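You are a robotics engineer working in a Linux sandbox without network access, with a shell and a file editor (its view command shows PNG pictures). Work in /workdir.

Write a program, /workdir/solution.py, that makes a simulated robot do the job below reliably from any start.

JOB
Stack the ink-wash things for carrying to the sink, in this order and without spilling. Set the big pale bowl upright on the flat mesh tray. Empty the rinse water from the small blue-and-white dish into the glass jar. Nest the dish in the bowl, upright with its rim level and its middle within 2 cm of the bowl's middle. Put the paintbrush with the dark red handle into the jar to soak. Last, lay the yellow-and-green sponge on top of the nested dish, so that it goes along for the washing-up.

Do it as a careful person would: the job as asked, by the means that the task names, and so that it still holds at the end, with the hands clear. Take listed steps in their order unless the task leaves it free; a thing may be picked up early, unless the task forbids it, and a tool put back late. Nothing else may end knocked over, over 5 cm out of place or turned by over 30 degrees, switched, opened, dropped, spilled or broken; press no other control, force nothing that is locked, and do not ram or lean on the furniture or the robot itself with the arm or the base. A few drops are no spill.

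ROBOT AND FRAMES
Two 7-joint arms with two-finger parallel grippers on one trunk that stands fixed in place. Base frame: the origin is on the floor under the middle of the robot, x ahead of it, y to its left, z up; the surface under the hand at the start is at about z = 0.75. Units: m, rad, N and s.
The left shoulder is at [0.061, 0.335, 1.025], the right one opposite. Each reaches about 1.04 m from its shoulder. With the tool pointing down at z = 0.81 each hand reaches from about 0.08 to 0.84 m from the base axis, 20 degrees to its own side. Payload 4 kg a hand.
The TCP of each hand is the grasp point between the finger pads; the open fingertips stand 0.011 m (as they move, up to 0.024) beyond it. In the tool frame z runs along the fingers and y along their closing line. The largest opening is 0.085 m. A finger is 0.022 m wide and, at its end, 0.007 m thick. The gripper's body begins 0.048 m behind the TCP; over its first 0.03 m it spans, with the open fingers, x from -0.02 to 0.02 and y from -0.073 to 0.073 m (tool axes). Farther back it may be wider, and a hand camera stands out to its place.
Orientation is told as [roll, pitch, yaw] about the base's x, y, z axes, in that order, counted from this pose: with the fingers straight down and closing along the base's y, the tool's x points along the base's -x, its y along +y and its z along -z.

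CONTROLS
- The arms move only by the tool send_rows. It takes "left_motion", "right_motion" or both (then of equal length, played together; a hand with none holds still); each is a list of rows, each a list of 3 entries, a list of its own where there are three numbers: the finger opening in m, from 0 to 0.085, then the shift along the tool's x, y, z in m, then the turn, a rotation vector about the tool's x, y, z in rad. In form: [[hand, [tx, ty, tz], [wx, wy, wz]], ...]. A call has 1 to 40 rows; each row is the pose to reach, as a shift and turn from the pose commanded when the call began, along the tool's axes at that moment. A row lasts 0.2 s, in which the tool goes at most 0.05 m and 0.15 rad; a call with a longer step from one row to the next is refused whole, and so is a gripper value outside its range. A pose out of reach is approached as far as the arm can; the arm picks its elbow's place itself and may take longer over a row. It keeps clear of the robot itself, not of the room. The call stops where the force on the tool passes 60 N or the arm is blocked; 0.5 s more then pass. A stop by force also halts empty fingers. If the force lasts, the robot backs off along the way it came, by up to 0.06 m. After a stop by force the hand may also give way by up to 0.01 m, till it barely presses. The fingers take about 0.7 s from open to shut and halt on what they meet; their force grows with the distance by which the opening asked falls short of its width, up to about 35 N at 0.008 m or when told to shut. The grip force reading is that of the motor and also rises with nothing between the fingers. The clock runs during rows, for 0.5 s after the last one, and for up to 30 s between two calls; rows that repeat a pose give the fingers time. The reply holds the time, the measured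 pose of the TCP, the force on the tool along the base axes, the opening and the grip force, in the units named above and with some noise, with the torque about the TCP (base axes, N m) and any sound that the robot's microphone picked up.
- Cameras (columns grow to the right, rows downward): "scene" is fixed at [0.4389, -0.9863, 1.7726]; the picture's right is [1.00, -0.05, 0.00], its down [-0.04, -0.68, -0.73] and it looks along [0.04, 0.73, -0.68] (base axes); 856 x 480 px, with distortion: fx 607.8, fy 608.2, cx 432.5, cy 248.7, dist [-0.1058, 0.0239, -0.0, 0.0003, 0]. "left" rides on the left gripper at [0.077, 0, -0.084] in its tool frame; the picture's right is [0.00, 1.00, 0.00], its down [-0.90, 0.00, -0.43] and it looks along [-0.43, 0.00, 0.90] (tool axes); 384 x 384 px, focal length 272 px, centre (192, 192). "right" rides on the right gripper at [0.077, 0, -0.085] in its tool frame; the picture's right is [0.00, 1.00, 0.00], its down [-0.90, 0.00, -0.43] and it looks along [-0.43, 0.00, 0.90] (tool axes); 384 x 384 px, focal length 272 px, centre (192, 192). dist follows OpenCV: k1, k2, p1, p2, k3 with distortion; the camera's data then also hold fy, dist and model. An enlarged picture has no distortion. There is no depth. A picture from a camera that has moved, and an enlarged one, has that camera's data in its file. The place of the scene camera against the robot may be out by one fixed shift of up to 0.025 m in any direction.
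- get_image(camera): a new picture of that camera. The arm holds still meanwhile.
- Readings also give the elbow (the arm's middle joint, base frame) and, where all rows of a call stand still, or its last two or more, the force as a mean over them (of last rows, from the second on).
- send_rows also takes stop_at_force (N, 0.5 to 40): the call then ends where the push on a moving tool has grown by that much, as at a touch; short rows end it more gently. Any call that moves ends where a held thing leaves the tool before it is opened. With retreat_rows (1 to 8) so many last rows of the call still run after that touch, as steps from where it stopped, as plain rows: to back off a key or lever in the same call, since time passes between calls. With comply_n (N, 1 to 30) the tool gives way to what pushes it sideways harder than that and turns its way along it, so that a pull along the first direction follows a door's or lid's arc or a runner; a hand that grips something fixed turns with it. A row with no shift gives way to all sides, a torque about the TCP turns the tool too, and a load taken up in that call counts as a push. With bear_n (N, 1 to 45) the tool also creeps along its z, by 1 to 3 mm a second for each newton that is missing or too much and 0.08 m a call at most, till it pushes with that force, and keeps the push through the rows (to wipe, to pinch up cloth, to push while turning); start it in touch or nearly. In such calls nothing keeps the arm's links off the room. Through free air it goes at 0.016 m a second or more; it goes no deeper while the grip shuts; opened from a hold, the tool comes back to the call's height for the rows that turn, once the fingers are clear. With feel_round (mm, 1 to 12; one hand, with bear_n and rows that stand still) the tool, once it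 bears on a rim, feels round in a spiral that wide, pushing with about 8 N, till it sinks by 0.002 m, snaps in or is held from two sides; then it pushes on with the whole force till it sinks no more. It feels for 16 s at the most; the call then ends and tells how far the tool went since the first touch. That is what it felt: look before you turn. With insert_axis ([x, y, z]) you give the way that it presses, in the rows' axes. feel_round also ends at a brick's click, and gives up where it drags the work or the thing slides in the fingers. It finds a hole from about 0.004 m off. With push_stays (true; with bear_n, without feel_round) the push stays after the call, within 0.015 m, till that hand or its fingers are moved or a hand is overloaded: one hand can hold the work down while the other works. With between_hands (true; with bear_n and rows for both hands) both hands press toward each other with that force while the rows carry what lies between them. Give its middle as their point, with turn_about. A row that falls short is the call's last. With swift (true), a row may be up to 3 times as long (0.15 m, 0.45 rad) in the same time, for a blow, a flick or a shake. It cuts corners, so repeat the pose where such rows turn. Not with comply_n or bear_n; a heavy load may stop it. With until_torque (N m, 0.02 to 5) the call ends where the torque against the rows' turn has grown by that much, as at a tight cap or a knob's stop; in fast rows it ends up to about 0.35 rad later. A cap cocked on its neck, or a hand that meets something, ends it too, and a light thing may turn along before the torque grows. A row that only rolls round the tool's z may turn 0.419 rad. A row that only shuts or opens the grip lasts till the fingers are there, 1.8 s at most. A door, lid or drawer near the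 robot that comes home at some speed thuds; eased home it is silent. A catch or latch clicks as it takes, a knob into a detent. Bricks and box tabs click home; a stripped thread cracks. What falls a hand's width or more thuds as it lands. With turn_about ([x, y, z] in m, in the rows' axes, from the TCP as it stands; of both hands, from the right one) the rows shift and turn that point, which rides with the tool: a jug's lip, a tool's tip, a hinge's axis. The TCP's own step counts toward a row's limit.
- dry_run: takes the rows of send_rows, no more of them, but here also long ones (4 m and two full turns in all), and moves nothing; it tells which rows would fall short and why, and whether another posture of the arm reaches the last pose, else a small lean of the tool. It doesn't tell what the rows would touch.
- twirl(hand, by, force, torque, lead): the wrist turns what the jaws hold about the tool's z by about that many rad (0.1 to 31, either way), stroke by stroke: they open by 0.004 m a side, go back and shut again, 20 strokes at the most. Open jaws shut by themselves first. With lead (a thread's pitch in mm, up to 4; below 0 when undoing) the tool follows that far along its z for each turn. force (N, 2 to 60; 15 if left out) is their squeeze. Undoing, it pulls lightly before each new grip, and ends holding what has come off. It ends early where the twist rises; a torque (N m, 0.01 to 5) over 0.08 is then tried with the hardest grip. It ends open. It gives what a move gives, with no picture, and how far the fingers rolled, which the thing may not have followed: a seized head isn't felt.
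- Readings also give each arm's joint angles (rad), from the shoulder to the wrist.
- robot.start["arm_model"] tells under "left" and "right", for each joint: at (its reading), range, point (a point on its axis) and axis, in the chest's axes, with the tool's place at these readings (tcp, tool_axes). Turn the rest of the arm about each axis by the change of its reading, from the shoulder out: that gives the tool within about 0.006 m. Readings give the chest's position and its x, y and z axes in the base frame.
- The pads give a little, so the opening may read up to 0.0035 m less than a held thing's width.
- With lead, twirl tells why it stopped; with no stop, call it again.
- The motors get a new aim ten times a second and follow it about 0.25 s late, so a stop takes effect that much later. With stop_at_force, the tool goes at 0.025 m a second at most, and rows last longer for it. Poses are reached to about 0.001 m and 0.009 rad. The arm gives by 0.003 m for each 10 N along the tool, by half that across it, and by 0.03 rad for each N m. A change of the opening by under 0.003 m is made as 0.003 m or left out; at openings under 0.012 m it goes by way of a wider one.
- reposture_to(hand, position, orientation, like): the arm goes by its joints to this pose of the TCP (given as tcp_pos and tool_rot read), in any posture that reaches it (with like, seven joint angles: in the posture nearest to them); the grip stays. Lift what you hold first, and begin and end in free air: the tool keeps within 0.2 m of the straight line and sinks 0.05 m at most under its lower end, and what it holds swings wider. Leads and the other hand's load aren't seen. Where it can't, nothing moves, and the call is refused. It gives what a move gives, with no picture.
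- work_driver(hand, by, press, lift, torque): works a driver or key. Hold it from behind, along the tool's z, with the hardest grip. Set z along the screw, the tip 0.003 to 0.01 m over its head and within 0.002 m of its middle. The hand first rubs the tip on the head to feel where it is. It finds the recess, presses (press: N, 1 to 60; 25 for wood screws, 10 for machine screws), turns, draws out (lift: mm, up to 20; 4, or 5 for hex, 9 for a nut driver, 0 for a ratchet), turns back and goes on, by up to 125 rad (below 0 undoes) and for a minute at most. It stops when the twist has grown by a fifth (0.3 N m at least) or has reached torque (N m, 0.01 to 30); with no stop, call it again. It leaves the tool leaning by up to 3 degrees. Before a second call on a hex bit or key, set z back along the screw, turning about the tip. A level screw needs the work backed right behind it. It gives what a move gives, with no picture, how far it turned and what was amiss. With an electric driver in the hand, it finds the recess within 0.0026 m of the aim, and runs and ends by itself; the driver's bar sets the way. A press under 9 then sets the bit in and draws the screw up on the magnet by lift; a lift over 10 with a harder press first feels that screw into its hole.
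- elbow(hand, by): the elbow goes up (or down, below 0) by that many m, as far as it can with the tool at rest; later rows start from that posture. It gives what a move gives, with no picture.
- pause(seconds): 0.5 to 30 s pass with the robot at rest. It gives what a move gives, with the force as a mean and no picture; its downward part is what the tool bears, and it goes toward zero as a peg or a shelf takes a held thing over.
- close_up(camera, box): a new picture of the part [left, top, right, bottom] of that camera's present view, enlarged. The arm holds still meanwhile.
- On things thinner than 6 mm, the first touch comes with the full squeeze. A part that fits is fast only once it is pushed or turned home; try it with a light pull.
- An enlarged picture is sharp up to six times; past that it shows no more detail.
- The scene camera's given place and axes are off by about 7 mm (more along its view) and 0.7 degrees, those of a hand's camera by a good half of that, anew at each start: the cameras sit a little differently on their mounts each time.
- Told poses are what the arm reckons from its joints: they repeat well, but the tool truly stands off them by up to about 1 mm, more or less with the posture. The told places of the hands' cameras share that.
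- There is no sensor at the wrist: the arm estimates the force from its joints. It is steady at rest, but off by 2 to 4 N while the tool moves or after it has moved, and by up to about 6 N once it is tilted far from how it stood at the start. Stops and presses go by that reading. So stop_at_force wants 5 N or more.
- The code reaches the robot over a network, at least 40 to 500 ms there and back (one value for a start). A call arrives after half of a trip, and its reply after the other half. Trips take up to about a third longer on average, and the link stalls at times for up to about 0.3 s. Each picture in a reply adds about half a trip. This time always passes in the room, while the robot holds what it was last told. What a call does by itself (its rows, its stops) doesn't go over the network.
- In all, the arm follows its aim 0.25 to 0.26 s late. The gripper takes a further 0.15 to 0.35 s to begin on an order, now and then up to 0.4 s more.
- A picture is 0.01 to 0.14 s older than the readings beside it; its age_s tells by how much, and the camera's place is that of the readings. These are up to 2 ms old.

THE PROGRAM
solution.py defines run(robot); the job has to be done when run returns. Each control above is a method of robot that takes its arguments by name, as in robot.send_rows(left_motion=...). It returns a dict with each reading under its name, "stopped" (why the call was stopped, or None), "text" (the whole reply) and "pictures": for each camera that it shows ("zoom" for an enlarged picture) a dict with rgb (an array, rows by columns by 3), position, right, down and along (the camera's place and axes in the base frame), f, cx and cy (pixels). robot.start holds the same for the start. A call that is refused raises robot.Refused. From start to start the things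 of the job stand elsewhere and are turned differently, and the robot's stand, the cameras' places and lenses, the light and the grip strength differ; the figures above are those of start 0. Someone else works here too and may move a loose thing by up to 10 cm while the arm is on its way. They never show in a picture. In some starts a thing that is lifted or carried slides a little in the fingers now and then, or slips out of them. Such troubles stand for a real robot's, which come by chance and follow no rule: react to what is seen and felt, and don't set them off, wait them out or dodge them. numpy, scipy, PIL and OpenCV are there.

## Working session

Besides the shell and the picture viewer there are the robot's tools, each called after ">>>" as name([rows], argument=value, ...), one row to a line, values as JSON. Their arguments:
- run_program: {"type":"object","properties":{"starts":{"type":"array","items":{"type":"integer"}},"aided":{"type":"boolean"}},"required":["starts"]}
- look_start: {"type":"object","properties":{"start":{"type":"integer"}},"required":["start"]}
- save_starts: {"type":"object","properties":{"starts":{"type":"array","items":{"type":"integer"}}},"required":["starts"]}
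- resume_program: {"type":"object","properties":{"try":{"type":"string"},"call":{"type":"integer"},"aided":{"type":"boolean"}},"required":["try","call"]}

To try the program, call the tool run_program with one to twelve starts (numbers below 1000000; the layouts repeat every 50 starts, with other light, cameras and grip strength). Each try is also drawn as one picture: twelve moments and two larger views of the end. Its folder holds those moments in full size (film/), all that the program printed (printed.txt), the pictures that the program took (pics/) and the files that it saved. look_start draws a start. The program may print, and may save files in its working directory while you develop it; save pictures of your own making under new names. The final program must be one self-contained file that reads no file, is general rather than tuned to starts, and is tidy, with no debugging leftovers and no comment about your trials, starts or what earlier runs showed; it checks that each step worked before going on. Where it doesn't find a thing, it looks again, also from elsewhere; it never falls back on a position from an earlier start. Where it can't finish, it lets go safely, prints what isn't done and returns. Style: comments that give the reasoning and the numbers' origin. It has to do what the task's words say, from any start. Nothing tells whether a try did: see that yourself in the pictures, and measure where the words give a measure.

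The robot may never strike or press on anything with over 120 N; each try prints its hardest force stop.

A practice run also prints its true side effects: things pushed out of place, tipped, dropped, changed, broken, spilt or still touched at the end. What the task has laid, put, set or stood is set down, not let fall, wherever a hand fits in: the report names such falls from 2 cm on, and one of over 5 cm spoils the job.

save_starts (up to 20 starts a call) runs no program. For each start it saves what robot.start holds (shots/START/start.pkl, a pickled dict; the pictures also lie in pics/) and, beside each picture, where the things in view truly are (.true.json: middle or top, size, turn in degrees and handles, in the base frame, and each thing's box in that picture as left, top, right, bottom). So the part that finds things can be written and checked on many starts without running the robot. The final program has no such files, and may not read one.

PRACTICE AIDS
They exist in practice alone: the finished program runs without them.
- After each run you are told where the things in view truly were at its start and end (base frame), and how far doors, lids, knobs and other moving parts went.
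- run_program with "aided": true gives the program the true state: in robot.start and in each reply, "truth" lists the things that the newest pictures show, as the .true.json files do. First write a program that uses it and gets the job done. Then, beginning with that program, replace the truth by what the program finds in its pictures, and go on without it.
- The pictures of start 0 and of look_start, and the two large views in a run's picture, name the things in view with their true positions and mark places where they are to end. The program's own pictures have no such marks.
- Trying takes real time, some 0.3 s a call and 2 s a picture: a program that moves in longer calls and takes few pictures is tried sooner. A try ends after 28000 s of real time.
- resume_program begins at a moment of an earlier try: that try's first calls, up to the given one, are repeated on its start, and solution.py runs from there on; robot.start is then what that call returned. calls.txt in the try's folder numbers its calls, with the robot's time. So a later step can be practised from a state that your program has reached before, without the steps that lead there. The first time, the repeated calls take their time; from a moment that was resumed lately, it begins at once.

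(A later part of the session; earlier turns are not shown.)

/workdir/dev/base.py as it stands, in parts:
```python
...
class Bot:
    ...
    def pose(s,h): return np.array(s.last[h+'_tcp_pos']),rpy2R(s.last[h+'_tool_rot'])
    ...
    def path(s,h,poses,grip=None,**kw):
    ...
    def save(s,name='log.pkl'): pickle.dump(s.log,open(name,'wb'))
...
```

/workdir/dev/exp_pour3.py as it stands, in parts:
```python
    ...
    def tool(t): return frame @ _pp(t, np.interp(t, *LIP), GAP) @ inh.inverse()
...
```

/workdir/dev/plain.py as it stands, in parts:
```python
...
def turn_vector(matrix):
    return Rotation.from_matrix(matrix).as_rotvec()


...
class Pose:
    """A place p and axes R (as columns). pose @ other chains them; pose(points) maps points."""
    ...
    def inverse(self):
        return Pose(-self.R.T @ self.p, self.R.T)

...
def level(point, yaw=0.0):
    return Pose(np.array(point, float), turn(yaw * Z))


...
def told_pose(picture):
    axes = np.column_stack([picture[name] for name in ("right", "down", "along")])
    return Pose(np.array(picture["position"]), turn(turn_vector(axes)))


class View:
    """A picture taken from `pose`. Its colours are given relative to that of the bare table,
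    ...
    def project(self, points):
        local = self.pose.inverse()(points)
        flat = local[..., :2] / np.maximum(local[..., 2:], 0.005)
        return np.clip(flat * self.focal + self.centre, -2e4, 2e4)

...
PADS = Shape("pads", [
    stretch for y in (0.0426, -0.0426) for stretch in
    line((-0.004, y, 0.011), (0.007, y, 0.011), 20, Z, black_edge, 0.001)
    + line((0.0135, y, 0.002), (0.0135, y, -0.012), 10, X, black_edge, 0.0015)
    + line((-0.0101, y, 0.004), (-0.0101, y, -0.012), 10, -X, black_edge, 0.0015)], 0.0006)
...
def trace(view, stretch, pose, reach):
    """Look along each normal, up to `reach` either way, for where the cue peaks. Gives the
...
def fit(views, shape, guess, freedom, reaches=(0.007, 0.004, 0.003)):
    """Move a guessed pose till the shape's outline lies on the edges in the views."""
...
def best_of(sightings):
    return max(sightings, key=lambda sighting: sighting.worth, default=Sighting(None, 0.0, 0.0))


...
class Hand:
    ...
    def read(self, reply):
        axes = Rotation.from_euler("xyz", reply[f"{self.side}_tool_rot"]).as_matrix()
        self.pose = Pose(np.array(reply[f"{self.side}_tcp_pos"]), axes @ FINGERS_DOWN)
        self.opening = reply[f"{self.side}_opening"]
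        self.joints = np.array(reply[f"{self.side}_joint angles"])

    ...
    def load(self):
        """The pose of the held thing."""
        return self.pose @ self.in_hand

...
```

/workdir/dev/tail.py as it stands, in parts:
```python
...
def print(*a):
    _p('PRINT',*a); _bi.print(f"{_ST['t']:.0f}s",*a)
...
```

```bash
cd /workdir && cat src/d_job.py
```

```text
# ------------------------------------------------------------------------------------------------
# Ways into the jar, in a frame at the middle of its rim
# ------------------------------------------------------------------------------------------------
def pouring_pose(tilt):
    """The pose of the dish, tipped toward +x. Some water clings to its wall down to the foot,
    0.025 behind the lip; so the lip is 0.01 past the jar's middle while water runs. The dish is
    as low as it can be, 0.007 from the middle of the jar's rim."""
    rim = np.array([JAR_RIM * heading(a) for a in turns(72)])
    wall = np.vstack([np.linspace(a, b, 8) for a, b in itertools.pairwise(DISH_PROFILE)])
    ahead = np.interp(tilt, (1.1, 1.6), (0.01, 0.004))
    for height in np.arange(0.04, 0.007, -0.0005):
        dish = Pose(np.array([ahead, 0, height]), turn(tilt * Y)) @ level(-DISH_RADIUS * X)
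        x, y, z = dish.inverse()(rim).T
        if np.hypot(np.hypot(x, y)[:, None] - wall[:, 0], z[:, None] - wall[:, 1]).min() < 0.007:
            break
    return dish


# The dish's wall flares, so it is past the level, and drains, well before a tilt of 1.8.
POURING = [pouring_pose(tilt) for tilt in np.linspace(0, 1.8, 19)]


def brush_pose(tip_x, tip_z, degrees):
    tip = Pose(np.array([tip_x, 0, tip_z]), turn(np.radians(degrees) * Y))
    return tip @ level(-BRUSH_LENGTH / 2 * X)


# The brush waits nearly level over the jar, where the camera has the rim in view. Its tip goes in
# at the middle and then toward the far wall, while the handle stays 0.005 off the rim. Let go
# there, it only has to lean over from 65 to 57 degrees, where the jar's width stops it.
DIPPING = [brush_pose(0.10, 0.03, 20), brush_pose(0, 0.03, 65), brush_pose(0, -0.005, 65),
           brush_pose(0.02, JAR_FLOOR + 0.004 - JAR_HEIGHT, 65)]
SOAKING = brush_pose(0.031, JAR_FLOOR + 0.002 - JAR_HEIGHT, 57)


# ------------------------------------------------------------------------------------------------
# The job
# ------------------------------------------------------------------------------------------------
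# Points of the table that each hand looks at when it doesn't know where a thing is. From 0.4
# above, a picture covers at least 0.17 round each; together they cover what the arm can reach.
LOOKOUTS = {"left": ((0.40, 0.12), (0.40, 0.42), (0.42, -0.08), (0.60, 0.25), (0.45, 0.60)),
            "right": ((0.40, -0.22), (0.70, -0.22), (0.36, -0.38), (0.40, 0.02), (0.80, -0.05),
                      (0.62, -0.38), (0.88, -0.30), (0.55, 0.20))}
HIGH, CLOSE = 0.40, 0.23      # heights of the camera for finding and for measuring
MOVED = 0.12                  # how far a thing may have been moved, with a little to spare
TRIES = 5


class Job:
    def __init__(self, robot):
        self.robot = robot
        self.left, self.right = Hand(robot, "left"), Hand(robot, "right")
        self.places = {}      # the last known poses of the things that are not in a hand
        self.relay = None     # where the bowl stood: there the right hand puts things for the left
        self.steps = {"set the bowl on the tray": self.set_bowl,
                      "empty the dish into the jar": self.empty_dish,
                      "nest the dish in the bowl": self.nest_dish,
                      "put the brush into the jar": self.soak_brush,
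                      "lay the sponge on the dish": self.lay_sponge}
        self.done = dict.fromkeys(self.steps.values(), False)
        self.views = {}       # each hand's first views of the table

    def terrain(self, without=None):
        """The things on the table, but for those at the place where the hand has its work."""
        return Terrain([pose(shape.hull) for shape, pose in self.places.items()
                        if without is None or apart(pose.p, without.p) > 0.045])

    # Finding things

    def mask(self, view, shape):
        """Leave out the jar, whose rim is much like the dish's, and the bowl over the tray."""
        other = {DISH: JAR, TRAY: BOWL}.get(shape)
        if other in self.places:
            view.hide(self.places[other](other.hull))
        return view

    def look_down(self, hand, point):
        """Bring the camera high over a point of the table."""
        terrain = self.terrain()
        hand.travel(hand.viewpoints(at_height(point, TABLE), HIGH, terrain)[0], terrain,
                    CAREFUL if hand.grip else BRISK)

    def survey(self):
        """Get the arms into good postures, calibrate their cameras and find the things roughly."""
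        for hand in (self.left, self.right):
            if hand.side not in self.views:
                hand.swing_to(hand.resting)
                pictures = [self.robot.start["pictures"][hand.side]]
                for point in LOOKOUTS[hand.side][:2]:
                    self.look_down(hand, point)
                    pictures.append(hand.snap())
                hand.calibrate(pictures)
                self.views[hand.side] = [hand.view(picture) for picture in pictures][1:]
                hand.rest(self.terrain())
        left, right = self.views["left"], self.views["right"]
        for shape, views in ((JAR, right), (DISH, right + left[:1]), (BRUSH, right),
                             (SPONGE, right), (BOWL, left), (TRAY, left)):
            found = best_of(spot(self.mask(view, shape), shape, around(view.pose.p, 0.3))
                            for view in views)
            if found.worth > 0.65:
                self.places[shape] = found.pose
        if JAR not in self.places:       # it is the one tall thing that a hand could run into
            self.locate(self.right, JAR)

    def guesses(self, hand, shape):
        """Places at which to look for a thing closely, the likeliest first."""
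        lookouts = LOOKOUTS[hand.side]
        if shape in self.places:
            lookouts = (self.places[shape].p, *lookouts)
            yield self.places[shape].p
        for point in lookouts:
            self.look_down(hand, point)
            found = spot(self.mask(hand.look(), shape), shape, around(point, 0.25))
            if found.worth > 0.55:
                yield found.pose.p

    def locate(self, hand, shape):
        """Find a thing and measure its pose from two places 0.08 apart. Gives the two views."""
        (self.right if hand is self.left else self.left).rest(self.terrain())
        pace = BRIMFUL if hand.grip else BRISK
        for guess in self.guesses(hand, shape):
            for _ in range(3):
                terrain = self.terrain()
                first, second = hand.viewpoints(guess, CLOSE, terrain, 0.08)
                hand.travel(first, terrain, pace)
                views = [self.mask(hand.look(), shape)]
                found = spot(views[0], shape, around(guess, MOVED))
                if found.worth < 0.4:
                    break
                centred, guess = apart(found.pose.p, guess) < 0.03, found.pose.p
                if centred:
                    hand.follow([second], pace)
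                    views.append(self.mask(hand.look(), shape))
                    found = fit(views, shape, found.pose, TWO_VIEWS, (0.012, 0.007, 0.004, 0.003))
                    if found.match > 0.65 and found.shown > 0.4:
                        self.places[shape] = settled(shape, found.pose)
                        return views
                elif found.worth > 0.6:
                    self.places[shape] = found.pose
        raise Trouble(f"the {shape.name} is not to be found")

    def confirm(self, view, shape):
        """Whether a thing is still where it was; if so, its place is refined by this view."""
        place = self.places[shape]
        found = fit([view], shape, place, IN_PLACE, (0.005, 0.003))
        there = found.match > 0.5 and found.shown > 0.1 and apart(found.pose.p, place.p) < 0.008
        if there:
            self.places[shape] = found.pose
        return there

    # Taking and putting

    def take(self, hand, *grips):
        """Find a thing, grip it in the handiest of the given ways and lift it a little."""
        if hand.grip:
            return
        shape, ready = grips[0].shape, grips[0].ready
        self.locate(hand, shape)
        if shape is BRUSH and not hand.can_reach(FETCHING_GRIP, self.places[BRUSH]):
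            self.rake_brush()
        place = self.places[shape]
        ways = [(cost, grip, place @ level(ORIGIN, yaw), pose) for grip in grips
                for yaw in turns(grip.like_turns) for cost, pose in grip.poses]
        options = [(cost, [(frame @ pose).backed_off(0.05), frame @ pose])
                   for cost, _, frame, pose in ways]
        _, grip, self.places[shape], pose = ways[hand.choose(options, self.terrain(place), ready)]
        hand.asked = ready
        hand.travel((self.places[shape] @ pose).backed_off(0.05), self.terrain())
        require(self.confirm(hand.look(), shape), f"the {shape.name} is no longer where it was")

        place = self.places[shape]
        tool = place @ pose
        short = hand.feel(tool.shifted(0.006 * Z) if shape is BRUSH else tool)
        require(short < 0.006, f"something is in the way of the {shape.name}")
        if shape is BRUSH:
            # The tips have to be right on the table. They go the last of the way nearly shut,
            # since they reach further as they close, and then lean on it by 3 mm (10 N).
            hand.set_fingers(0.014)
            hand.follow([tool.shifted(-0.003 * Z)], SLOW, stop_at_force=3 * TOUCH)
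        hand.set_fingers(grip.shut)
        require(hand.opening > grip.least, f"the fingers missed the {shape.name}")
        hand.grip, hand.source = grip, self.places.pop(shape)
        hand.as_taken = hand.in_hand = hand.pose.inverse() @ place
        hand.follow([hand.pose.shifted((SAG + 0.012) * Z)], BRIMFUL)
        hand.look()
        if shape is SPONGE and not hand.sees_load:
            self.set_down(hand, place)
            raise Trouble("the sponge has not come along")

    def bring(self, hand, target, poses, pace=CAREFUL):
        """Carry the held thing to a target, and check there that the target hasn't been moved.
        `poses` are those that the thing is to take, from the one in which it waits on, in a frame
        on the table under the target. That frame may be turned at will. Gives the poses in the
        base frame."""
        outline = np.vstack([stretch.points for stretch in target.outline])
        for _ in range(3):
            place = self.places[target]
            options = []
            for yaw in turns(24):
                frame = level(at_height(place.p, TABLE), yaw)
                tools = hand.holding_at([frame @ pose for pose in poses])
                unseen = max(0.3 - hand.would_see(tools[0], place(outline)), 0)
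                options.append((10 * unseen, tools))
            index = hand.choose(options, self.terrain(place), hand.opening)
            hand.travel(options[index][1][0], self.terrain(), pace)
            if self.confirm(hand.look(), target):
                frame = level(at_height(self.places[target].p, TABLE), turns(24)[index])
                return [frame @ pose for pose in poses]
            self.locate(hand, target)
        raise Trouble(f"the {target.name} is not where it was seen")

    def set_down(self, hand, place):
        """Lower the held thing at `place` till it stands, and let it go. A touch that comes
        earlier than a slide in the fingers explains is on the wrong thing. The sponge is too soft
        to be felt, so it is only pressed down a little."""
        shape = hand.grip.shape
        over = Pose(at_height(place.p, max(hand.load.p[2], place.p[2] + 0.01)), place.R)
        hand.follow(hand.holding_at([over]), BRIMFUL)
        beyond = 0.002 if shape is SPONGE else 0.03
        left = hand.feel(*hand.holding_at([place.shifted(-beyond * Z)]), leeway=beyond + 0.004)
        require(left < beyond + SAG + 0.006, f"something is in the way of the {shape.name}")
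        self.places[shape] = place
        hand.let_go()

    def set_on(self, hand, support, floor):
        """Set the held thing on the middle of another, with its foot at the height `floor`."""
        poses = [level((z - TABLE + hand.grip.shape.height) * Z)
                 for z in (self.places[support].p[2] + SAG + 0.005, floor)]
        self.set_down(hand, self.bring(hand, support, poses)[1])

    def set_aside(self, hand, middle, yaws=turns(24)):
        """Set the held thing on the table near `middle`, where a thing stood before; so there is
        room for it, unless another has been moved there."""
        z = TABLE + hand.grip.shape.height
        places = [(20 * shift, level(at_height(middle + shift * heading(way), z), yaw))
                  for shift, count in ((0, 1), (0.03, 6), (0.09, 6)) for way in turns(count)
                  for yaw in yaws]
        options = [(cost, hand.holding_at([place.shifted(0.03 * Z), place]))
                   for cost, place in places]
        index = hand.choose(options, self.terrain(), hand.grip.ready)
        hand.travel(options[index][1][0], self.terrain(), CAREFUL)
        hand.look()
        self.set_down(hand, places[index][1])

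    def take_with_left(self, grip):
        """Get a thing into the left hand, with the right hand's help if it lies too far off."""
        place = self.places.get(grip.shape)
        near = place and place.p[1] > -0.15 and apart(place.p, SHOULDER["left"]) < 0.7
        if not self.left.grip and (self.right.grip or not near):
            self.take(self.right, grip)
            self.set_aside(self.right, self.relay)
        self.take(self.left, grip)

    def rake_brush(self):
        """Draw the brush's nearer end 0.04 toward the shoulder with the shut fingertips. That
        turns it by some 20 degrees, so that the hand can lean along it. The hand leans by 0.6,
        which puts its tips 0.19 further out, and comes down 0.015 clear of the brush."""
        hand, shoulder = self.right, SHOULDER["right"]
        end = min(self.places[BRUSH](box((-0.06, 0.06), (0,), (0,))),
                  key=lambda point: apart(point, shoulder))
        outward = heading(bearing(end - shoulder))
        behind = level(end, bearing(outward)) @ pinch_pose(0.03, 0.6).shifted(0.002 * Z)
        hand.asked = 0.0
        hand.travel(behind.shifted(0.04 * Z), self.terrain())
        hand.feel(behind)
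        hand.feel(hand.pose.shifted(-0.055 * outward))
        hand.follow([hand.pose.shifted(0.01 * outward + 0.05 * Z)], CAREFUL)
        hand.asked = OPEN
        self.locate(hand, BRUSH)

    # Checking

    def inspect_stack(self):
        """Look at the bowl and at what lies in it, and note which steps that shows to be done.
        The pictures give heights to about 2 mm and tilts to about a degree."""
        views = self.locate(self.left, BOWL)
        bowl = self.places[BOWL]
        on_tray = TABLE + TRAY_HEIGHT + BOWL_HEIGHT
        self.done[self.set_bowl] = bowl.tilt < 0.06 and abs(bowl.p[2] - on_tray) < 0.005

        def lies_on(shape, floor, off_middle, tilt):
            z = bowl.p[2] - BOWL_HEIGHT + floor + shape.height
            found = best_of(fit(views, shape, pose, TWO_VIEWS, (0.012, 0.007, 0.004, 0.003))
                            for pose in search(views[0], shape, around(bowl.p, 0.05), z))
            if found.worth < 0.55:
                return False
            self.places[shape] = found.pose
            return (apart(found.pose.p, bowl.p) < off_middle and found.pose.tilt < tilt
                    and abs(found.pose.p[2] - z) < 0.007)

        # The sponge hides the dish, but it only lies at that height if the dish is under it.
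        covered = lies_on(SPONGE, BOWL_FLOOR + DISH_HEIGHT, 0.02, 0.15)
        self.done[self.lay_sponge] = covered
        if not covered and not (SPONGE in self.places and apart(self.places[SPONGE].p, bowl.p) < 0.06):
            self.done[self.nest_dish] = lies_on(DISH, BOWL_FLOOR, 0.015, 0.08)

    def inspect_jar(self):
        """Look at the jar, and note whether the brush leans in it, toward whichever side."""
        views = self.locate(self.right, JAR)
        rim = at_height(self.places[JAR].p, TABLE + JAR_HEIGHT)
        found = best_of(fit(views, BRUSH, level(rim, yaw) @ SOAKING,
                            np.array([0.005, 0.005, 0.005, 0, 0.1, 0.1]), (0.012, 0.007, 0.004))
                        for yaw in turns(18))
        self.done[self.soak_brush] = found.worth > 0.55 and apart(found.pose.p, rim) < JAR_RIM
        if self.done[self.soak_brush]:
            self.places[BRUSH] = found.pose

    # The steps

    def set_bowl(self):
        if self.relay is None:
            self.survey()
            self.locate(self.left, TRAY)
            self.take(self.left, BOWL_GRIP)
            self.relay = self.left.source.p
        self.take(self.left, BOWL_GRIP)
        self.set_on(self.left, TRAY, TABLE + TRAY_HEIGHT)
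        self.inspect_stack()

    def empty_dish(self):
        hand = self.right
        if not hand.grip:
            self.locate(hand, JAR)
        self.take(hand, POURING_GRIP)
        poses = [pose.shifted(JAR_HEIGHT * Z) for pose in [POURING[0].shifted(SAG * Z)] + POURING]
        poses = self.bring(hand, JAR, poses, BRIMFUL)[1:]
        hand.check_reach(hand.holding_at(poses))
        hand.follow(hand.holding_at(poses[:1]), BRIMFUL)
        hand.look()
        try:
            # A trickle would creep along the dish's underside and miss the jar. So the dish is
            # tipped in one go, at 0.5 rad a second, and then held for the last drops.
            hand.follow(hand.holding_at(poses), (CAREFUL[0], 0.11))
            hand.read(self.robot.pause(seconds=3))
            hand.look()
            self.done[self.empty_dish] = hand.load.tilt > 1.6
        finally:
            if hand.opening > POURING_GRIP.least:
                back = [pose for pose in poses[::-1] if pose.tilt < hand.load.tilt]
                hand.follow(hand.holding_at(back or poses[:1]), CAREFUL)
        hand.look()

    def nest_dish(self):
        self.take_with_left(DISH_GRIP)
        self.set_on(self.left, BOWL, BOWL_INSIDE)
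        self.inspect_stack()

    def soak_brush(self):
        hand = self.right
        if not hand.grip:
            self.inspect_jar()       # a brush that slipped from the fingers may have fallen in
            if self.done[self.soak_brush]:
                return
        self.take(hand, BRUSH_GRIP, FETCHING_GRIP)
        if hand.grip is FETCHING_GRIP:
            # The last joint doesn't go all the way round: the bristles must not face the robot.
            outward = bearing(self.relay - SHOULDER["right"])
            self.set_aside(hand, self.relay, outward + np.linspace(-1.8, 1.8, 13))
            self.take(hand, BRUSH_GRIP)
        poses = self.bring(hand, JAR, [pose.shifted(JAR_HEIGHT * Z) for pose in DIPPING])
        _, over, entry, deep = hand.holding_at(poses)
        hand.check_reach([over, entry, deep])
        hand.follow([over], CAREFUL)
        # A brush that has slid in the fingers meets the jar's floor that much sooner.
        if hand.feel(entry) > 0.005 or hand.feel(deep) > SAG + 0.005:
            hand.follow([entry, over] if hand.pose.p[2] < entry.p[2] else [over], SLOW)
            raise Trouble("the brush has met something on its way into the jar")
        self.places[BRUSH] = hand.load
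        hand.let_go()
        self.inspect_jar()

    def lay_sponge(self):
        self.take_with_left(SPONGE_GRIP)
        self.set_on(self.left, BOWL, BOWL_INSIDE + DISH_HEIGHT)
        self.inspect_stack()

    # Trouble

    def recover(self, trouble):
        """Note where a lost thing has probably landed, and get the hands clear."""
        if isinstance(trouble, Slipped):
            hand, shape = trouble.hand, trouble.hand.grip.shape
            self.places[shape] = level(at_height(hand.load.p, TABLE + shape.height))
            hand.grip = None
        for hand in (self.left, self.right):
            if hand.grip:
                rise = max(TABLE + JAR_HEIGHT + 0.015 - hand.load(hand.grip.shape.hull)[:, 2].min(), 0)
                hand.follow([hand.pose.shifted(rise * Z)], BRIMFUL)
                hand.look()
            elif hand.pose.p[2] < 0.95:
                hand.let_go()

    def attempt(self, action):
        """Do something; after trouble, get clear so that it can be tried again."""
        trouble = None
        for _ in range(3):
            try:
                self.recover(trouble) if trouble else action()
                return
            except (Trouble, self.robot.Refused) as error:
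                print(f"Trouble: {error}")
                trouble = error

    def put_back(self, hand):
        if hand.grip:
            self.set_aside(hand, hand.source.p)
        hand.rest(self.terrain())

    def run(self):
        """Do the first step that isn't done, till all are done or one has failed too often."""
        tries = dict.fromkeys(self.done, 0)
        while step := next((step for step in self.done if not self.done[step]), None):
            tries[step] += 1
            if tries[step] > TRIES:
                break
            self.attempt(step)
        for hand in (self.left, self.right) * 2:
            self.attempt(lambda: self.put_back(hand))
        undone = [name for name, step in self.steps.items() if not self.done[step]]
        print("Not done: " + "; ".join(undone) if undone else "All done.")


def run(robot):
    Job(robot).run()
```

```bash
cd /workdir && ls runs | tail -15 && ls runs/029_start27 && ls runs/029_start27/pics | head -20 && head -40 runs/029_start27/dev.txt | cut -c1-200; awk 'length>100 {print FILENAME": "FNR": "length}' src/*.py; cat dev/ed.py; cat dev/ov.py | head -60
```

```text
027_start109
027_start114
027_start116
028_start104
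029_start157
029_start20
029_start21
029_start22
029_start23
029_start24
029_start25
029_start26
029_start27
029_start28
029_start29
calls.txt
dev.txt
film
film.png
log.pkl
pics
printed.txt
solution.py
000_left.json
000_left.png
000_right.json
000_right.png
000_scene.json
000_scene.png
006_left.json
006_left.png
008_left.json
008_left.png
015_left.json
015_left.png
017_left.json
017_left.png
026_right.json
026_right.png
028_right.json
028_right.png
033_left.json
033_left.png
[   0.0 c  0] > set_bowl
[   0.0 c  0]  > survey
[   7.3 c  1]   reposture_to left 0 [0.459 0.47  1.03 ] J [-0.32  0.23  0.05  1.65 -0.05  1.17  0.4 ] op 0.0851 F [0.2, 2.0, 1.7]
[   7.3 c  1]   chose 96 of 144 cost 0.00 strain [0.038 0.038] crowd [0.0, 0.0] J [ 0.22  0.28  0.    1.57 -0.27  1.39  1.93]
[  11.9 c  2]   send_rows left 17 [0.442 0.317 1.039] J [-0.26  0.14 -0.18  1.75 -0.15  1.18  1.18] op 0.0851 F [-0.4, 1.8, -0.2]
[  16.6 c  3]   send_rows left 17 [0.425 0.164 1.047] J [-0.14  0.32 -0.49  1.56 -0.13  1.35  1.79] op 0.0851 F [1.7, 2.0, 2.5]
[  16.6 c  4]   chose 114 of 144 cost 0.00 strain [0.1 0.1] crowd [0.0, 0.0] J [-0.63  0.18  0.    1.69 -0.27  1.38  2.  ]
[  21.1 c  5]   send_rows left 13 [0.387 0.469 1.047] J [-0.72  0.19 -0.11  1.69 -0.25  1.37  1.99] op 0.0851 F [1.2, 0.7, 0.8]
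[  21.1 c  6]   #3 fit pads m0.31 s1.00 [ 0.    -0.002 -0.006] tilt 0.0 
[  21.1 c  6]   #3 fit pads m0.31 s1.00 [ 0.    -0.002 -0.006] tilt 0.0 
[  21.1 c  6]   #3 fit pads m0.39 s1.00 [-0.003 -0.    -0.001] tilt 0.0 
[  21.1 c  6]   #3 fit pads m0.31 s1.00 [ 0.    -0.002 -0.006] tilt 0.0 
[  21.1 c  6]   #3 fit pads m0.31 s1.00 [ 0.    -0.002 -0.006] tilt 0.0 
[  21.1 c  6]   #3 fit pads m0.37 s1.00 [-0.01  -0.009  0.006] tilt 0.0 
[  21.1 c  6]   #3 fit pads m0.19 s1.00 [-0.003  0.005  0.009] tilt 0.0 
[  21.1 c  6]   #3 fit pads m0.11 s1.00 [-0.002  0.004  0.003] tilt 0.0 
[  21.1 c  6]   #3 fit pads m0.18 s1.00 [-0.003  0.005  0.01 ] tilt 0.0 
[  21.1 c  6]   #3 fit pads m0.31 s1.00 [ 0.    -0.002 -0.006] tilt 0.0 
[  21.1 c  6]   #3 fit pads m0.31 s1.00 [ 0.    -0.002 -0.006] tilt 0.0 
[  21.1 c  6]   #3 fit pads m0.31 s1.00 [ 0.    -0.002 -0.006] tilt 0.0 
[  21.1 c  6]   #3 fit pads m0.31 s1.00 [ 0.    -0.002 -0.006] tilt 0.0 
[  21.1 c  6]   #3 fit pads m0.31 s1.00 [ 0.    -0.002 -0.006] tilt 0.0 
[  21.1 c  6]   #3 fit pads m0.37 s1.00 [-0.01  -0.009  0.006] tilt 0.0 
[  21.1 c  6]   #3 fit pads m0.38 s1.00 [-0.005  0.001  0.002] tilt 0.0 
[  21.1 c  6]   #3 fit pads m0.17 s1.00 [-0.003  0.009 -0.016] tilt 0.0 
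[  21.1 c  6]   #3 fit pads m0.38 s1.00 [-0.006  0.002  0.003] tilt 0.0 
[  21.1 c  6]   #3 fit pads m0.35 s1.00 [-0.003  0.    -0.   ] tilt 0.0 
[  21.1 c  6]   #3 fit pads m0.31 s1.00 [ 0.    -0.002 -0.006] tilt 0.0 
[  21.1 c  6]   #3 fit pads m0.45 s1.00 [-0.002 -0.001 -0.002] tilt 0.0 
[  21.1 c  6]   #3 fit pads m0.31 s1.00 [ 0.    -0.002 -0.006] tilt 0.0 
[  21.1 c  6]   #3 fit pads m0.31 s1.00 [ 0.    -0.002 -0.006] tilt 0.0 
[  21.1 c  6]   #3 fit pads m0.04 s0.99 [ 0.013 -0.014 -0.009] tilt 0.0 
[  21.1 c  6]   #3 fit pads m0.19 s1.00 [0.006 0.008 0.001] tilt 0.0 
[  21.1 c  6]   #3 fit pads m0.18 s1.00 [ 0.009  0.006 -0.002] tilt 0.0 
[  21.1 c  6]   #3 fit pads m0.19 s1.00 [0.005 0.008 0.003] tilt 0.0 
[  21.1 c  6]   #3 best pads m0.45 s1.00 [-0.002 -0.001 -0.002] tilt 0.0 
[  21.1 c  6] PRINT Trouble: the left camera does not see its fingers clearly
[  21.1 c  6] > recover 
[  21.1 c  6] > set_bowl
[  21.1 c  6]  > survey
src/b_vision.py: 360: 101
src/c_motion.py: 237: 101
src/d_job.py: 296: 103
src/d_job.py: 389: 103
def sub(path,*pairs):
    path='/workdir/src/'+path if not path.startswith('/') else path
    s=open(path).read()
    for a,b in zip(pairs[::2],pairs[1::2]):
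        assert s.count(a)==1,(s.count(a),a)
        s=s.replace(a,b)
    open(path,'w').write(s)
"""python dev/ov.py run cols scale idx... : pictures of a run with the fits drawn"""
import sys,pickle,numpy as np,cv2
sys.path.insert(0,'/workdir/dev')
import plain as S
def load(run):
    import glob
    p=glob.glob(f'/workdir/runs/{run}*/log.pkl'); assert len(p)==1,p
    return pickle.load(open(p[0],'rb'))
SH={s.name:s for s in (S.BOWL,S.DISH,S.JAR,S.TRAY,S.SPONGE,S.BRUSH,S.PADS)}
def view_of(e,free=False):
    p,R,c=e['view']; v=S.View(e['pic'],S.Pose(p,R),c)
    if free: v.free=np.unpackbits(e['free']).reshape(384,384)
    else:
        for h in S.finger_hulls(e['opening']): v.hide(S.Pose(*e['tool'])(h))
    return v
def draw(e,scale,fits=True,label=''):
    im=cv2.resize(e['pic']['rgb'][:,:,::-1],None,fx=scale,fy=scale,interpolation=cv2.INTER_CUBIC if scale>1 else cv2.INTER_AREA).copy()
    if 'view' in e and fits:
        v=view_of(e); last={}
        for what,name,m,p,R in e['fits']: last[name]=(what,m,p,R)
        for k,(name,(what,m,p,R)) in enumerate(last.items()):
            col=(0,255,0) if m>.6 else (0,0,255)
            for st in SH[name].outline:
                for q in v.project(S.Pose(p,R)(st.points)): cv2.circle(im,tuple(int(x) for x in (q+.5)*scale),1,col,-1)
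            cv2.putText(im,f"{what} {name} {m:.2f}",(4,30+14*k),0,.45,col,1)
    cv2.putText(im,label+e['tag'],(4,14),0,.5,(0,255,255),1)
    return im
def sheet(ims,cols,out='/workdir/dev/m1.png'):
    while len(ims)%cols: ims.append(np.zeros_like(ims[0]))
    cv2.imwrite(out,np.vstack([np.hstack(ims[i:i+cols]) for i in range(0,len(ims),cols)]))
if __name__=='__main__':
    cols,scale=int(sys.argv[1]),float(sys.argv[2]); ims=[]
    for a in sys.argv[3:]:
        if not a.lstrip('-').isdigit(): L=load(a); run=a; continue
        ims.append(draw(L[abs(int(a))],scale,not a.startswith('-'),run[:3]+'/'+run.split('start')[-1]+' '))
    sheet(ims,cols)
```

```bash
cd /workdir && cat > /tmp/pad.py <<'E'
import sys,pickle,numpy as np,cv2
sys.path.insert(0,'/workdir/dev')
from PIL import Image
d='/workdir/runs/029_start27/pics/'
ims=[np.array(Image.open(d+n).convert('RGB')) for n in ('000_left.png','006_left.png','008_left.png','015_left.png','017_left.png')]
m1=np.mean(ims[:3],axis=0).astype(np.uint8); m2=np.mean([ims[0],ims[3],ims[4]],axis=0).astype(np.uint8)
row=np.hstack(ims[:3]+[m1]); row2=np.hstack([ims[0],ims[3],ims[4],m2])
Image.fromarray(np.vstack([row,row2])).save('/workdir/dev/m1.png')
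E
python /tmp/pad.py; grep -h "best pads" runs/02[5-9]*/dev.txt | awk '{for(i=1;i<=NF;i++) if($i ~ /^m0|^m1/) print $i}' | sort | uniq -c | head -40; grep "best pads" runs/029_start27/dev.txt
```

```text
      1 m0.45
      1 m0.72
      1 m0.82
      2 m0.86
      1 m0.89
      2 m0.91
      2 m0.93
      1 m0.94
      2 m0.95
     10 m0.96
      3 m0.97
      5 m0.99
      4 m1.00
[  21.1 c  6]   #3 best pads m0.45 s1.00 [-0.002 -0.001 -0.002] tilt 0.0 
[  44.5 c 12]   #5 best pads m0.72 s1.00 [ 0.    -0.002 -0.006] tilt 0.0 
[  75.8 c 19]   #7 best pads m0.99 s1.00 [ 0.005  0.001 -0.001] tilt 0.0 
```

View /workdir/dev/m1.png

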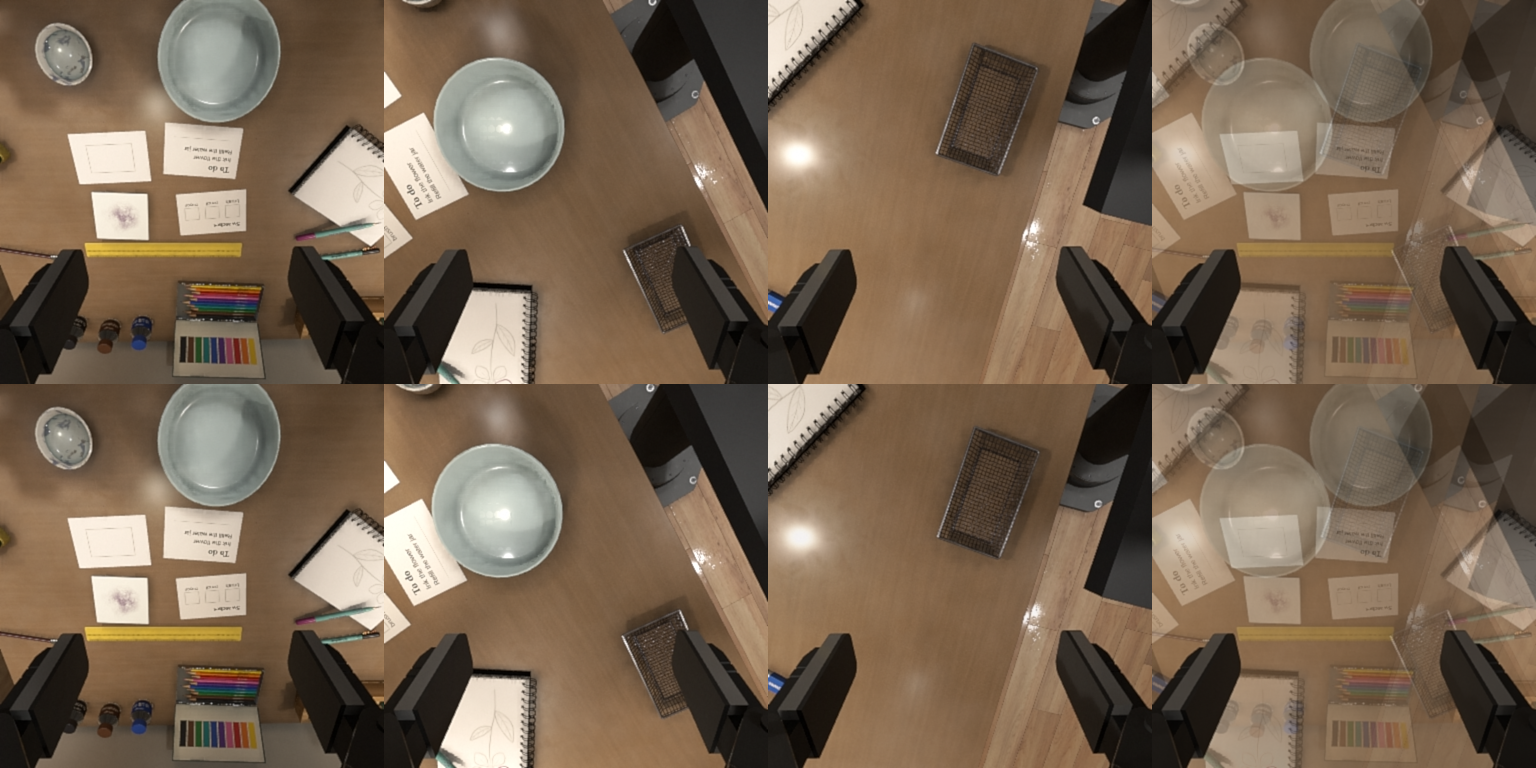

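```bash
cd /workdir && cat > /tmp/pad2.py <<'E'
import sys,pickle,numpy as np,cv2,json,itertools
sys.path.insert(0,'/workdir/dev')
import plain as S
from PIL import Image
from scipy.spatial.transform import Rotation
d='/workdir/runs/029_start27/pics/'
L=pickle.load(open('/workdir/runs/029_start27/log.pkl','rb'))
print(L[0].keys(), [e['tag'] for e in L[:8]])
print(open(d+'000_left.json').read())
E
python /tmp/pad2.py; cat dev/tail.py | head -80
```

```text
dict_keys(['tag', 'cam', 'pic', 'truth', 'fits', 'view', 'opening', 'tool', 'free']) ['start', 'start', '2 t17', '3 t21', '4 t40', '5 t44', '6 t71', '7 t76']
{"position": [0.4667, 0.0122, 1.2024], "right": [-0.0002, 1.0, -0.0004], "down": [0.9029, 0.0004, 0.4297], "along": [0.4297, -0.0003, -0.9029], "f": 272.2, "cx": 192.0, "cy": 192.0, "age_s": 0.054}


# ======================= development logging (not part of the final program) =======================
import pickle as _pk, time as _time, traceback as _tb, builtins as _bi
_LOG=[]; _TRUTH={}; _F=open('dev.txt','w'); _ST={'t':0,'depth':0,'calls':0}
_NM={'bowl':'water bowl','tray':'mesh tray','dish':'ink dish','jar':'water jar','brush':'wash brush','sponge':'sponge'}
np.set_printoptions(precision=3,suppress=True,linewidth=200)
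def _p(*a):
    _bi.print(f"[{_ST['t']:6.1f} c{_ST['calls']:3d}]"+' '*_ST['depth'],*a,file=_F,flush=True)
def print(*a):
    _p('PRINT',*a); _bi.print(f"{_ST['t']:.0f}s",*a)
class _Proxy:
    def __init__(s,r):
        s._r=r; s.start=r.start; s.Refused=r.Refused; s._upd(r.start); s.last=r.start
        for c in('left','right'): _LOG.append(dict(tag='start',cam=c,pic=r.start['pictures'][c],truth=dict(_TRUTH),fits=[]))
    def _upd(s,rep):
        for t in rep.get('truth') or []:
            if 'centre' in t and t['name'] in _NM.values():
                o=_TRUTH.get(t['name'])
                t=dict(t,at=len(_LOG)); _TRUTH[t['name']]=t
    def __getattr__(s,name):
        def call(**kw):
            _ST['calls']+=1
            try: rep=getattr(s._r,name)(**kw)
            except s._r.Refused as e:
                _p('REFUSED',name,str(e)[:300]); raise
            if 't' in rep: _ST['t']=rep['t']
            if name=='get_image':
                s._upd(rep); _LOG.append(dict(tag=f"{len(_LOG)} t{_ST['t']:.0f}",cam=kw['camera'],pic=rep['pictures'][kw['camera']],truth=dict(_TRUTH),fits=[]))
            elif name=='dry_run': _p('dry',rep['text'][:200])
            else:
                h=kw.get('hand') or ('left' if 'left_motion' in kw else 'right')
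                extra=[l[:230] for l in rep['text'].split('\n') if not l.startswith(('left_','right_','chest','t:','left joints','right joints'))]
                _p(name,h,len(kw.get(h+'_motion',[])),np.array(rep[h+'_tcp_pos']),'J',np.round(rep[h+'_joint angles'],2),'op',rep[h+'_opening'],'F',rep[h+'_wrist_force'],*extra)
            return rep
        return call
def _err(shape,pose):
    t=_TRUTH.get(_NM.get(shape.name))
    if not t or pose is None: return ''
    half={'bowl':0.0255,'dish':0.0135,'jar':0.0465,'tray':0.0075,'sponge':0.014,'brush':0}[shape.name]
    return f"err {np.round(1000*(pose(-half*Z)-t['centre']),1)} true tilt {t.get('tilt')}"+('' if t['at']>=len(_LOG)-2 else ' (stale)')
def _wrap(cls,name,after=None,show=True):
    f=getattr(cls,name)
    def g(self,*a,**k):
        if show: _p('>',name,*[getattr(x,'side',None) or getattr(x,'name',None) or getattr(getattr(x,'shape',None),'name','') for x in a])
        _ST['depth']+=show
        try: r=f(self,*a,**k)
        finally: _ST['depth']-=show
        if after: after(self,r,*a)
        return r
    setattr(cls,name,g)
_fit=fit
def fit(views,shape,guess,freedom,*a):
    r=_fit(views,shape,guess,freedom,*a); r.shape=shape; r.views=views
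    if freedom is IN_PLACE or (freedom is TWO_VIEWS and r.worth>0.3) or shape is PADS: _note('confirm' if freedom is IN_PLACE else 'fit',r)
    return r
def _note(what,r):
    if r.pose is None: _p(what,'nothing'); return
    _p(f"#{len(_LOG)-1}",what,r.shape.name,f"m{r.match:.2f} s{r.shown:.2f}",r.pose.p,f"tilt {np.degrees(r.pose.tilt):.1f}",_err(r.shape,r.pose))
    for v in r.views:
        if hasattr(v,'idx'):
            _LOG[v.idx]['fits'].append((what,r.shape.name,r.match,r.pose.p,r.pose.R)); _LOG[v.idx]['free']=np.packbits(v.free)
_best=best_of
def best_of(s):
    s=list(s); r=_best(s)
    if not getattr(r,'noted',0): _note('best',r); r.noted=1
    return r
def _view(self,v,picture):
    for i,e in enumerate(_LOG):
        if e['pic'] is picture: v.idx=i; e['view']=(v.pose.p,v.pose.R,self.table_colour); e['opening']=self.opening; e['tool']=(self.pose.p,self.pose.R); e['free']=np.packbits(v.free)
_wrap(Hand,'view',_view,False)
def _ml(self,seen,view):
    t=_TRUTH.get(_NM[self.grip.shape.name]); L=self.load
    d=self.pose.inverse()(np.array(t['centre'])) if t else ''
    _p(f"#{len(_LOG)-1} load",self.grip.shape.name,'seen' if seen else 'NOT SEEN',L.p,f"tilt {np.degrees(L.tilt):.1f}",_err(self.grip.shape,L),'true in tool',d)
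    _LOG[-1]['fits'].append(('load',self.grip.shape.name,float(seen),L.p,L.R)); _LOG[-1]['was']=self._was
_ml0=Hand.measure_load
def _ml1(self,view):
    self._was=(self.grip.shape.name,self.load.p,self.load.R); r=_ml0(self,view); _ml(self,r,view); return r
Hand.measure_load=_ml1
```

```bash
cd /workdir && cat > /tmp/pad2.py <<'E'
import sys,pickle,numpy as np,cv2,json,itertools
sys.path.insert(0,'/workdir/dev')
import plain as S
from PIL import Image
from scipy.spatial.transform import Rotation
L=pickle.load(open('/workdir/runs/029_start27/log.pkl','rb'))
e=L[4]; tool=S.Pose(*e['tool']); told=tool.inverse()@S.told_pose(e['pic'])
print(told.p)
ims=[]
for idx in ((0,2,3),(0,4,5)):
    pics=[L[i]['pic'] for i in idx]
    tc=np.median([p['rgb'][:192] for p in pics],axis=(0,1,2))
    mean=dict(pics[0],rgb=np.mean([p['rgb'] for p in pics],axis=0))
    v=S.View(mean,told,tc)
    res=[S.fit([v],S.PADS,S.level(sh),np.array([.01,.01,.01,0,0,0]),(0.008,0.006,0.004,0.002)) for sh in itertools.product((0,-.006,.006),repeat=3)]
    b=S.best_of(res); print(b.match,b.pose.p)
    r2=S.fit([v],S.PADS,b.pose,np.array([.01,.01,.01,.02,.02,.02]),(0.004,0.002,0.002)); print('with turn',r2.match,r2.pose.p,np.degrees(S.turn_vector(r2.pose.R)))
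    for r in (res[0],r2):
        sc=4
        im=cv2.resize(np.clip(mean['rgb']*1.8,0,255).astype(np.uint8)[:,:,::-1],None,fx=sc,fy=sc,interpolation=cv2.INTER_CUBIC).copy()
        for st in S.PADS.outline:
            off,stren,seen=S.trace(v,st,r.pose,0.004)
            print(np.round(off.mean()*1000,2),np.round(off.std()*1000,2),np.round(stren.mean(),2),end=' | ')
            for q in v.project(r.pose(st.points)): cv2.circle(im,tuple(int(x) for x in (q+.5)*sc),1,(0,255,0),-1)
        print()
        ims.append(im[230*sc:320*sc])
cv2.imwrite('/workdir/dev/m1.png',np.vstack(ims[:2]))
E
python /tmp/pad2.py
```

```text
[ 0.0766 -0.0007 -0.0847]
0.44622268676757815 [-0.0017966  -0.00070188 -0.00232448]
with turn 0.7165148258209229 [ 6.55273607e-05 -1.48777151e-03 -3.15570218e-03] [-0.7562789  -0.29281733  0.6362674 ]
0.83 0.11 2.02 | 0.6 0.1 2.58 | -0.62 0.12 2.49 | -0.67 0.06 3.17 | -0.52 0.22 2.54 | 0.64 0.18 3.97 | 
-0.02 0.16 2.0 | -0.02 0.21 2.65 | 0.01 0.18 2.43 | -3.62 1.08 0.55 | -0.12 0.7 2.89 | -0.04 0.31 3.83 | 
0.725 [ 0.00010679 -0.00202845 -0.00569725]
with turn 1.0 [ 0.00011583 -0.00193528 -0.00631705] [ 1.05583004  0.35691092 -0.04733534]
0.81 0.09 2.02 | 0.59 0.06 2.59 | -0.61 0.14 2.35 | -0.66 0.06 3.15 | -0.5 0.21 2.55 | 0.64 0.18 3.98 | 
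0.01 0.1 2.07 | 0.08 0.12 2.58 | 0.08 0.19 2.35 | -0.01 0.04 3.09 | -0.03 0.08 2.51 | -0.01 0.07 4.0 | 
```

View /workdir/dev/m1.png

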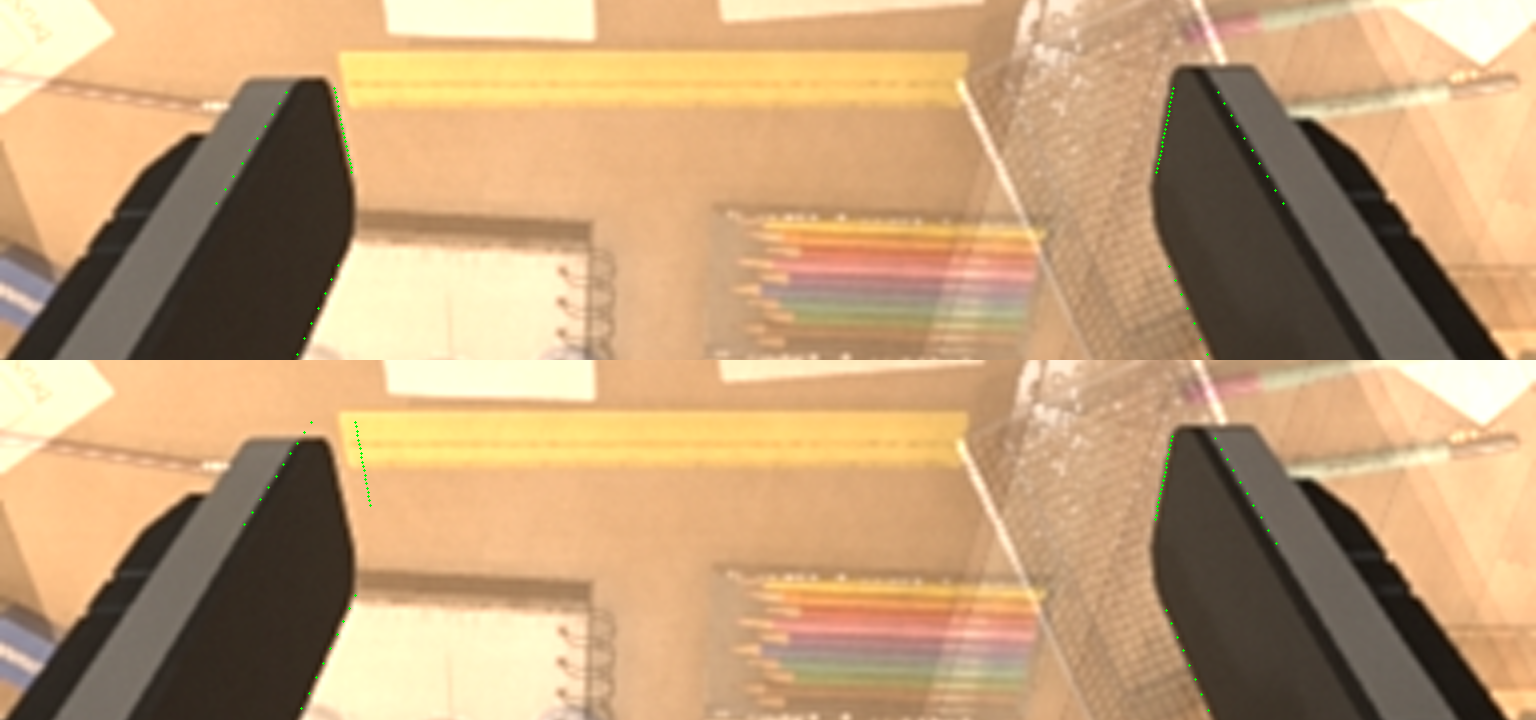

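```bash
cd /workdir && ls shots | tr '\n' ' '; ls shots/20 shots/20/pics 2>/dev/null; ls runs | tr '\n' ' '; nproc; python - <<'E'
import json
t=json.load(open('/workdir/shots/2/pics/000_scene.true.json')) if __import__('os').path.exists('/workdir/shots/2/pics/000_scene.true.json') else None
print([x for x in t if x['name'] in('water bowl','ink dish','water jar','mesh tray')] if isinstance(t,list) else t)
E
```

```text
0 1 10 11 12 13 14 15 16 17 18 19 2 3 4 5 6 7 8 9 002_start0 003_start0 004_start19 005_start1 005_start10 005_start11 005_start12 005_start2 005_start3 005_start4 005_start5 005_start6 005_start7 005_start8 005_start9 006_start0 006_start19 007_start1 007_start10 007_start11 007_start12 007_start2 007_start3 007_start4 007_start5 007_start6 007_start7 007_start8 007_start9 008_start8 009_start8 010_start10 010_start11 010_start12 010_start13 010_start14 010_start15 010_start2 010_start3 010_start5 010_start7 010_start8 010_start9 011_start13 011_start2 012_start8 013_start14 014_start11 015_start13 015_start15 015_start2 015_start8 016_start13 017_start13 018_start13 019_start13 020_start13 021_start13 022_start13 023_start13 024_start11 025_start0 025_start1 025_start16 025_start17 025_start18 025_start19 025_start4 025_start6 025_start7 026_start50 026_start52 026_start53 026_start54 026_start55 026_start57 026_start58 026_start59 026_start60 026_start62 026_start64 026_start66 027_start102 027_start104 027_start107 027_start109 027_start114 027_start116 028_start104 029_start157 029_start20 029_start21 029_start22 029_start23 029_start24 029_start25 029_start26 029_start27 029_start28 029_start29 2
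{'time_s': 0.0, 'things': [{'name': 'water bowl', 'centre': [0.302, 0.047, 0.775], 'size': [0.16, 0.156, 0.051], 'yaw': 25.0, 'tilt': 0, 'foot_top_z': [0.75, 0.801], 'box': [393, 257, 454, 309]}, {'name': 'mesh tray', 'centre': [0.281, 0.392, 0.758], 'size': [0.15, 0.09, 0.017], 'yaw': -62.0, 'tilt': 0, 'foot_top_z': [0.75, 0.767], 'box': [423, 365, 503, 438]}, {'name': 'ink dish', 'centre': [0.28, -0.145, 0.763], 'size': [0.076, 0.074, 0.027], 'yaw': 57.0, 'tilt': 0, 'foot_top_z': [0.75, 0.777], 'box': [407, 230, 432, 250]}, {'name': 'water jar', 'centre': [0.338, -0.383, 0.797], 'size': [0.074, 0.074, 0.095], 'yaw': -102.0, 'tilt': 0, 'foot_top_z': [0.75, 0.845], 'box': [378, 174, 402, 209]}, {'name': 'water bowl', 'top': [0.302, 0.047, 0.754], 'size': [0.098, 0.098], 'yaw': 25.0}, {'name': 'wash brush', 'centre': [0.773, -0.355, 0.754], 'size': [0.19, 0.012, 0.008], 'yaw': 119.0, 'tilt': 0, 'foot_top_z': [0.75, 0.758], 'box': [247, 208, 272, 237]}, {'name': 'sponge', 'centre': [0.459, -0.335, 0.766], 'corners': [[0.491, -0.378, 0.753], [0.486, -0.289, 0.779], [0.427, -0.292, 0.753], [0.431, -0.381, 0.753]], 'top_z': 0.782, 'box': [344, 198, 367, 225]}, {'name': 'list card', 'centre': [0.555, -0.015, 0.751], 'size': [0.127, 0.089, 0.001], 'yaw': -95.0, 'tilt': 0, 'foot_top_z': [0.75, 0.751], 'box': [308, 270, 345, 306]}]}
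```

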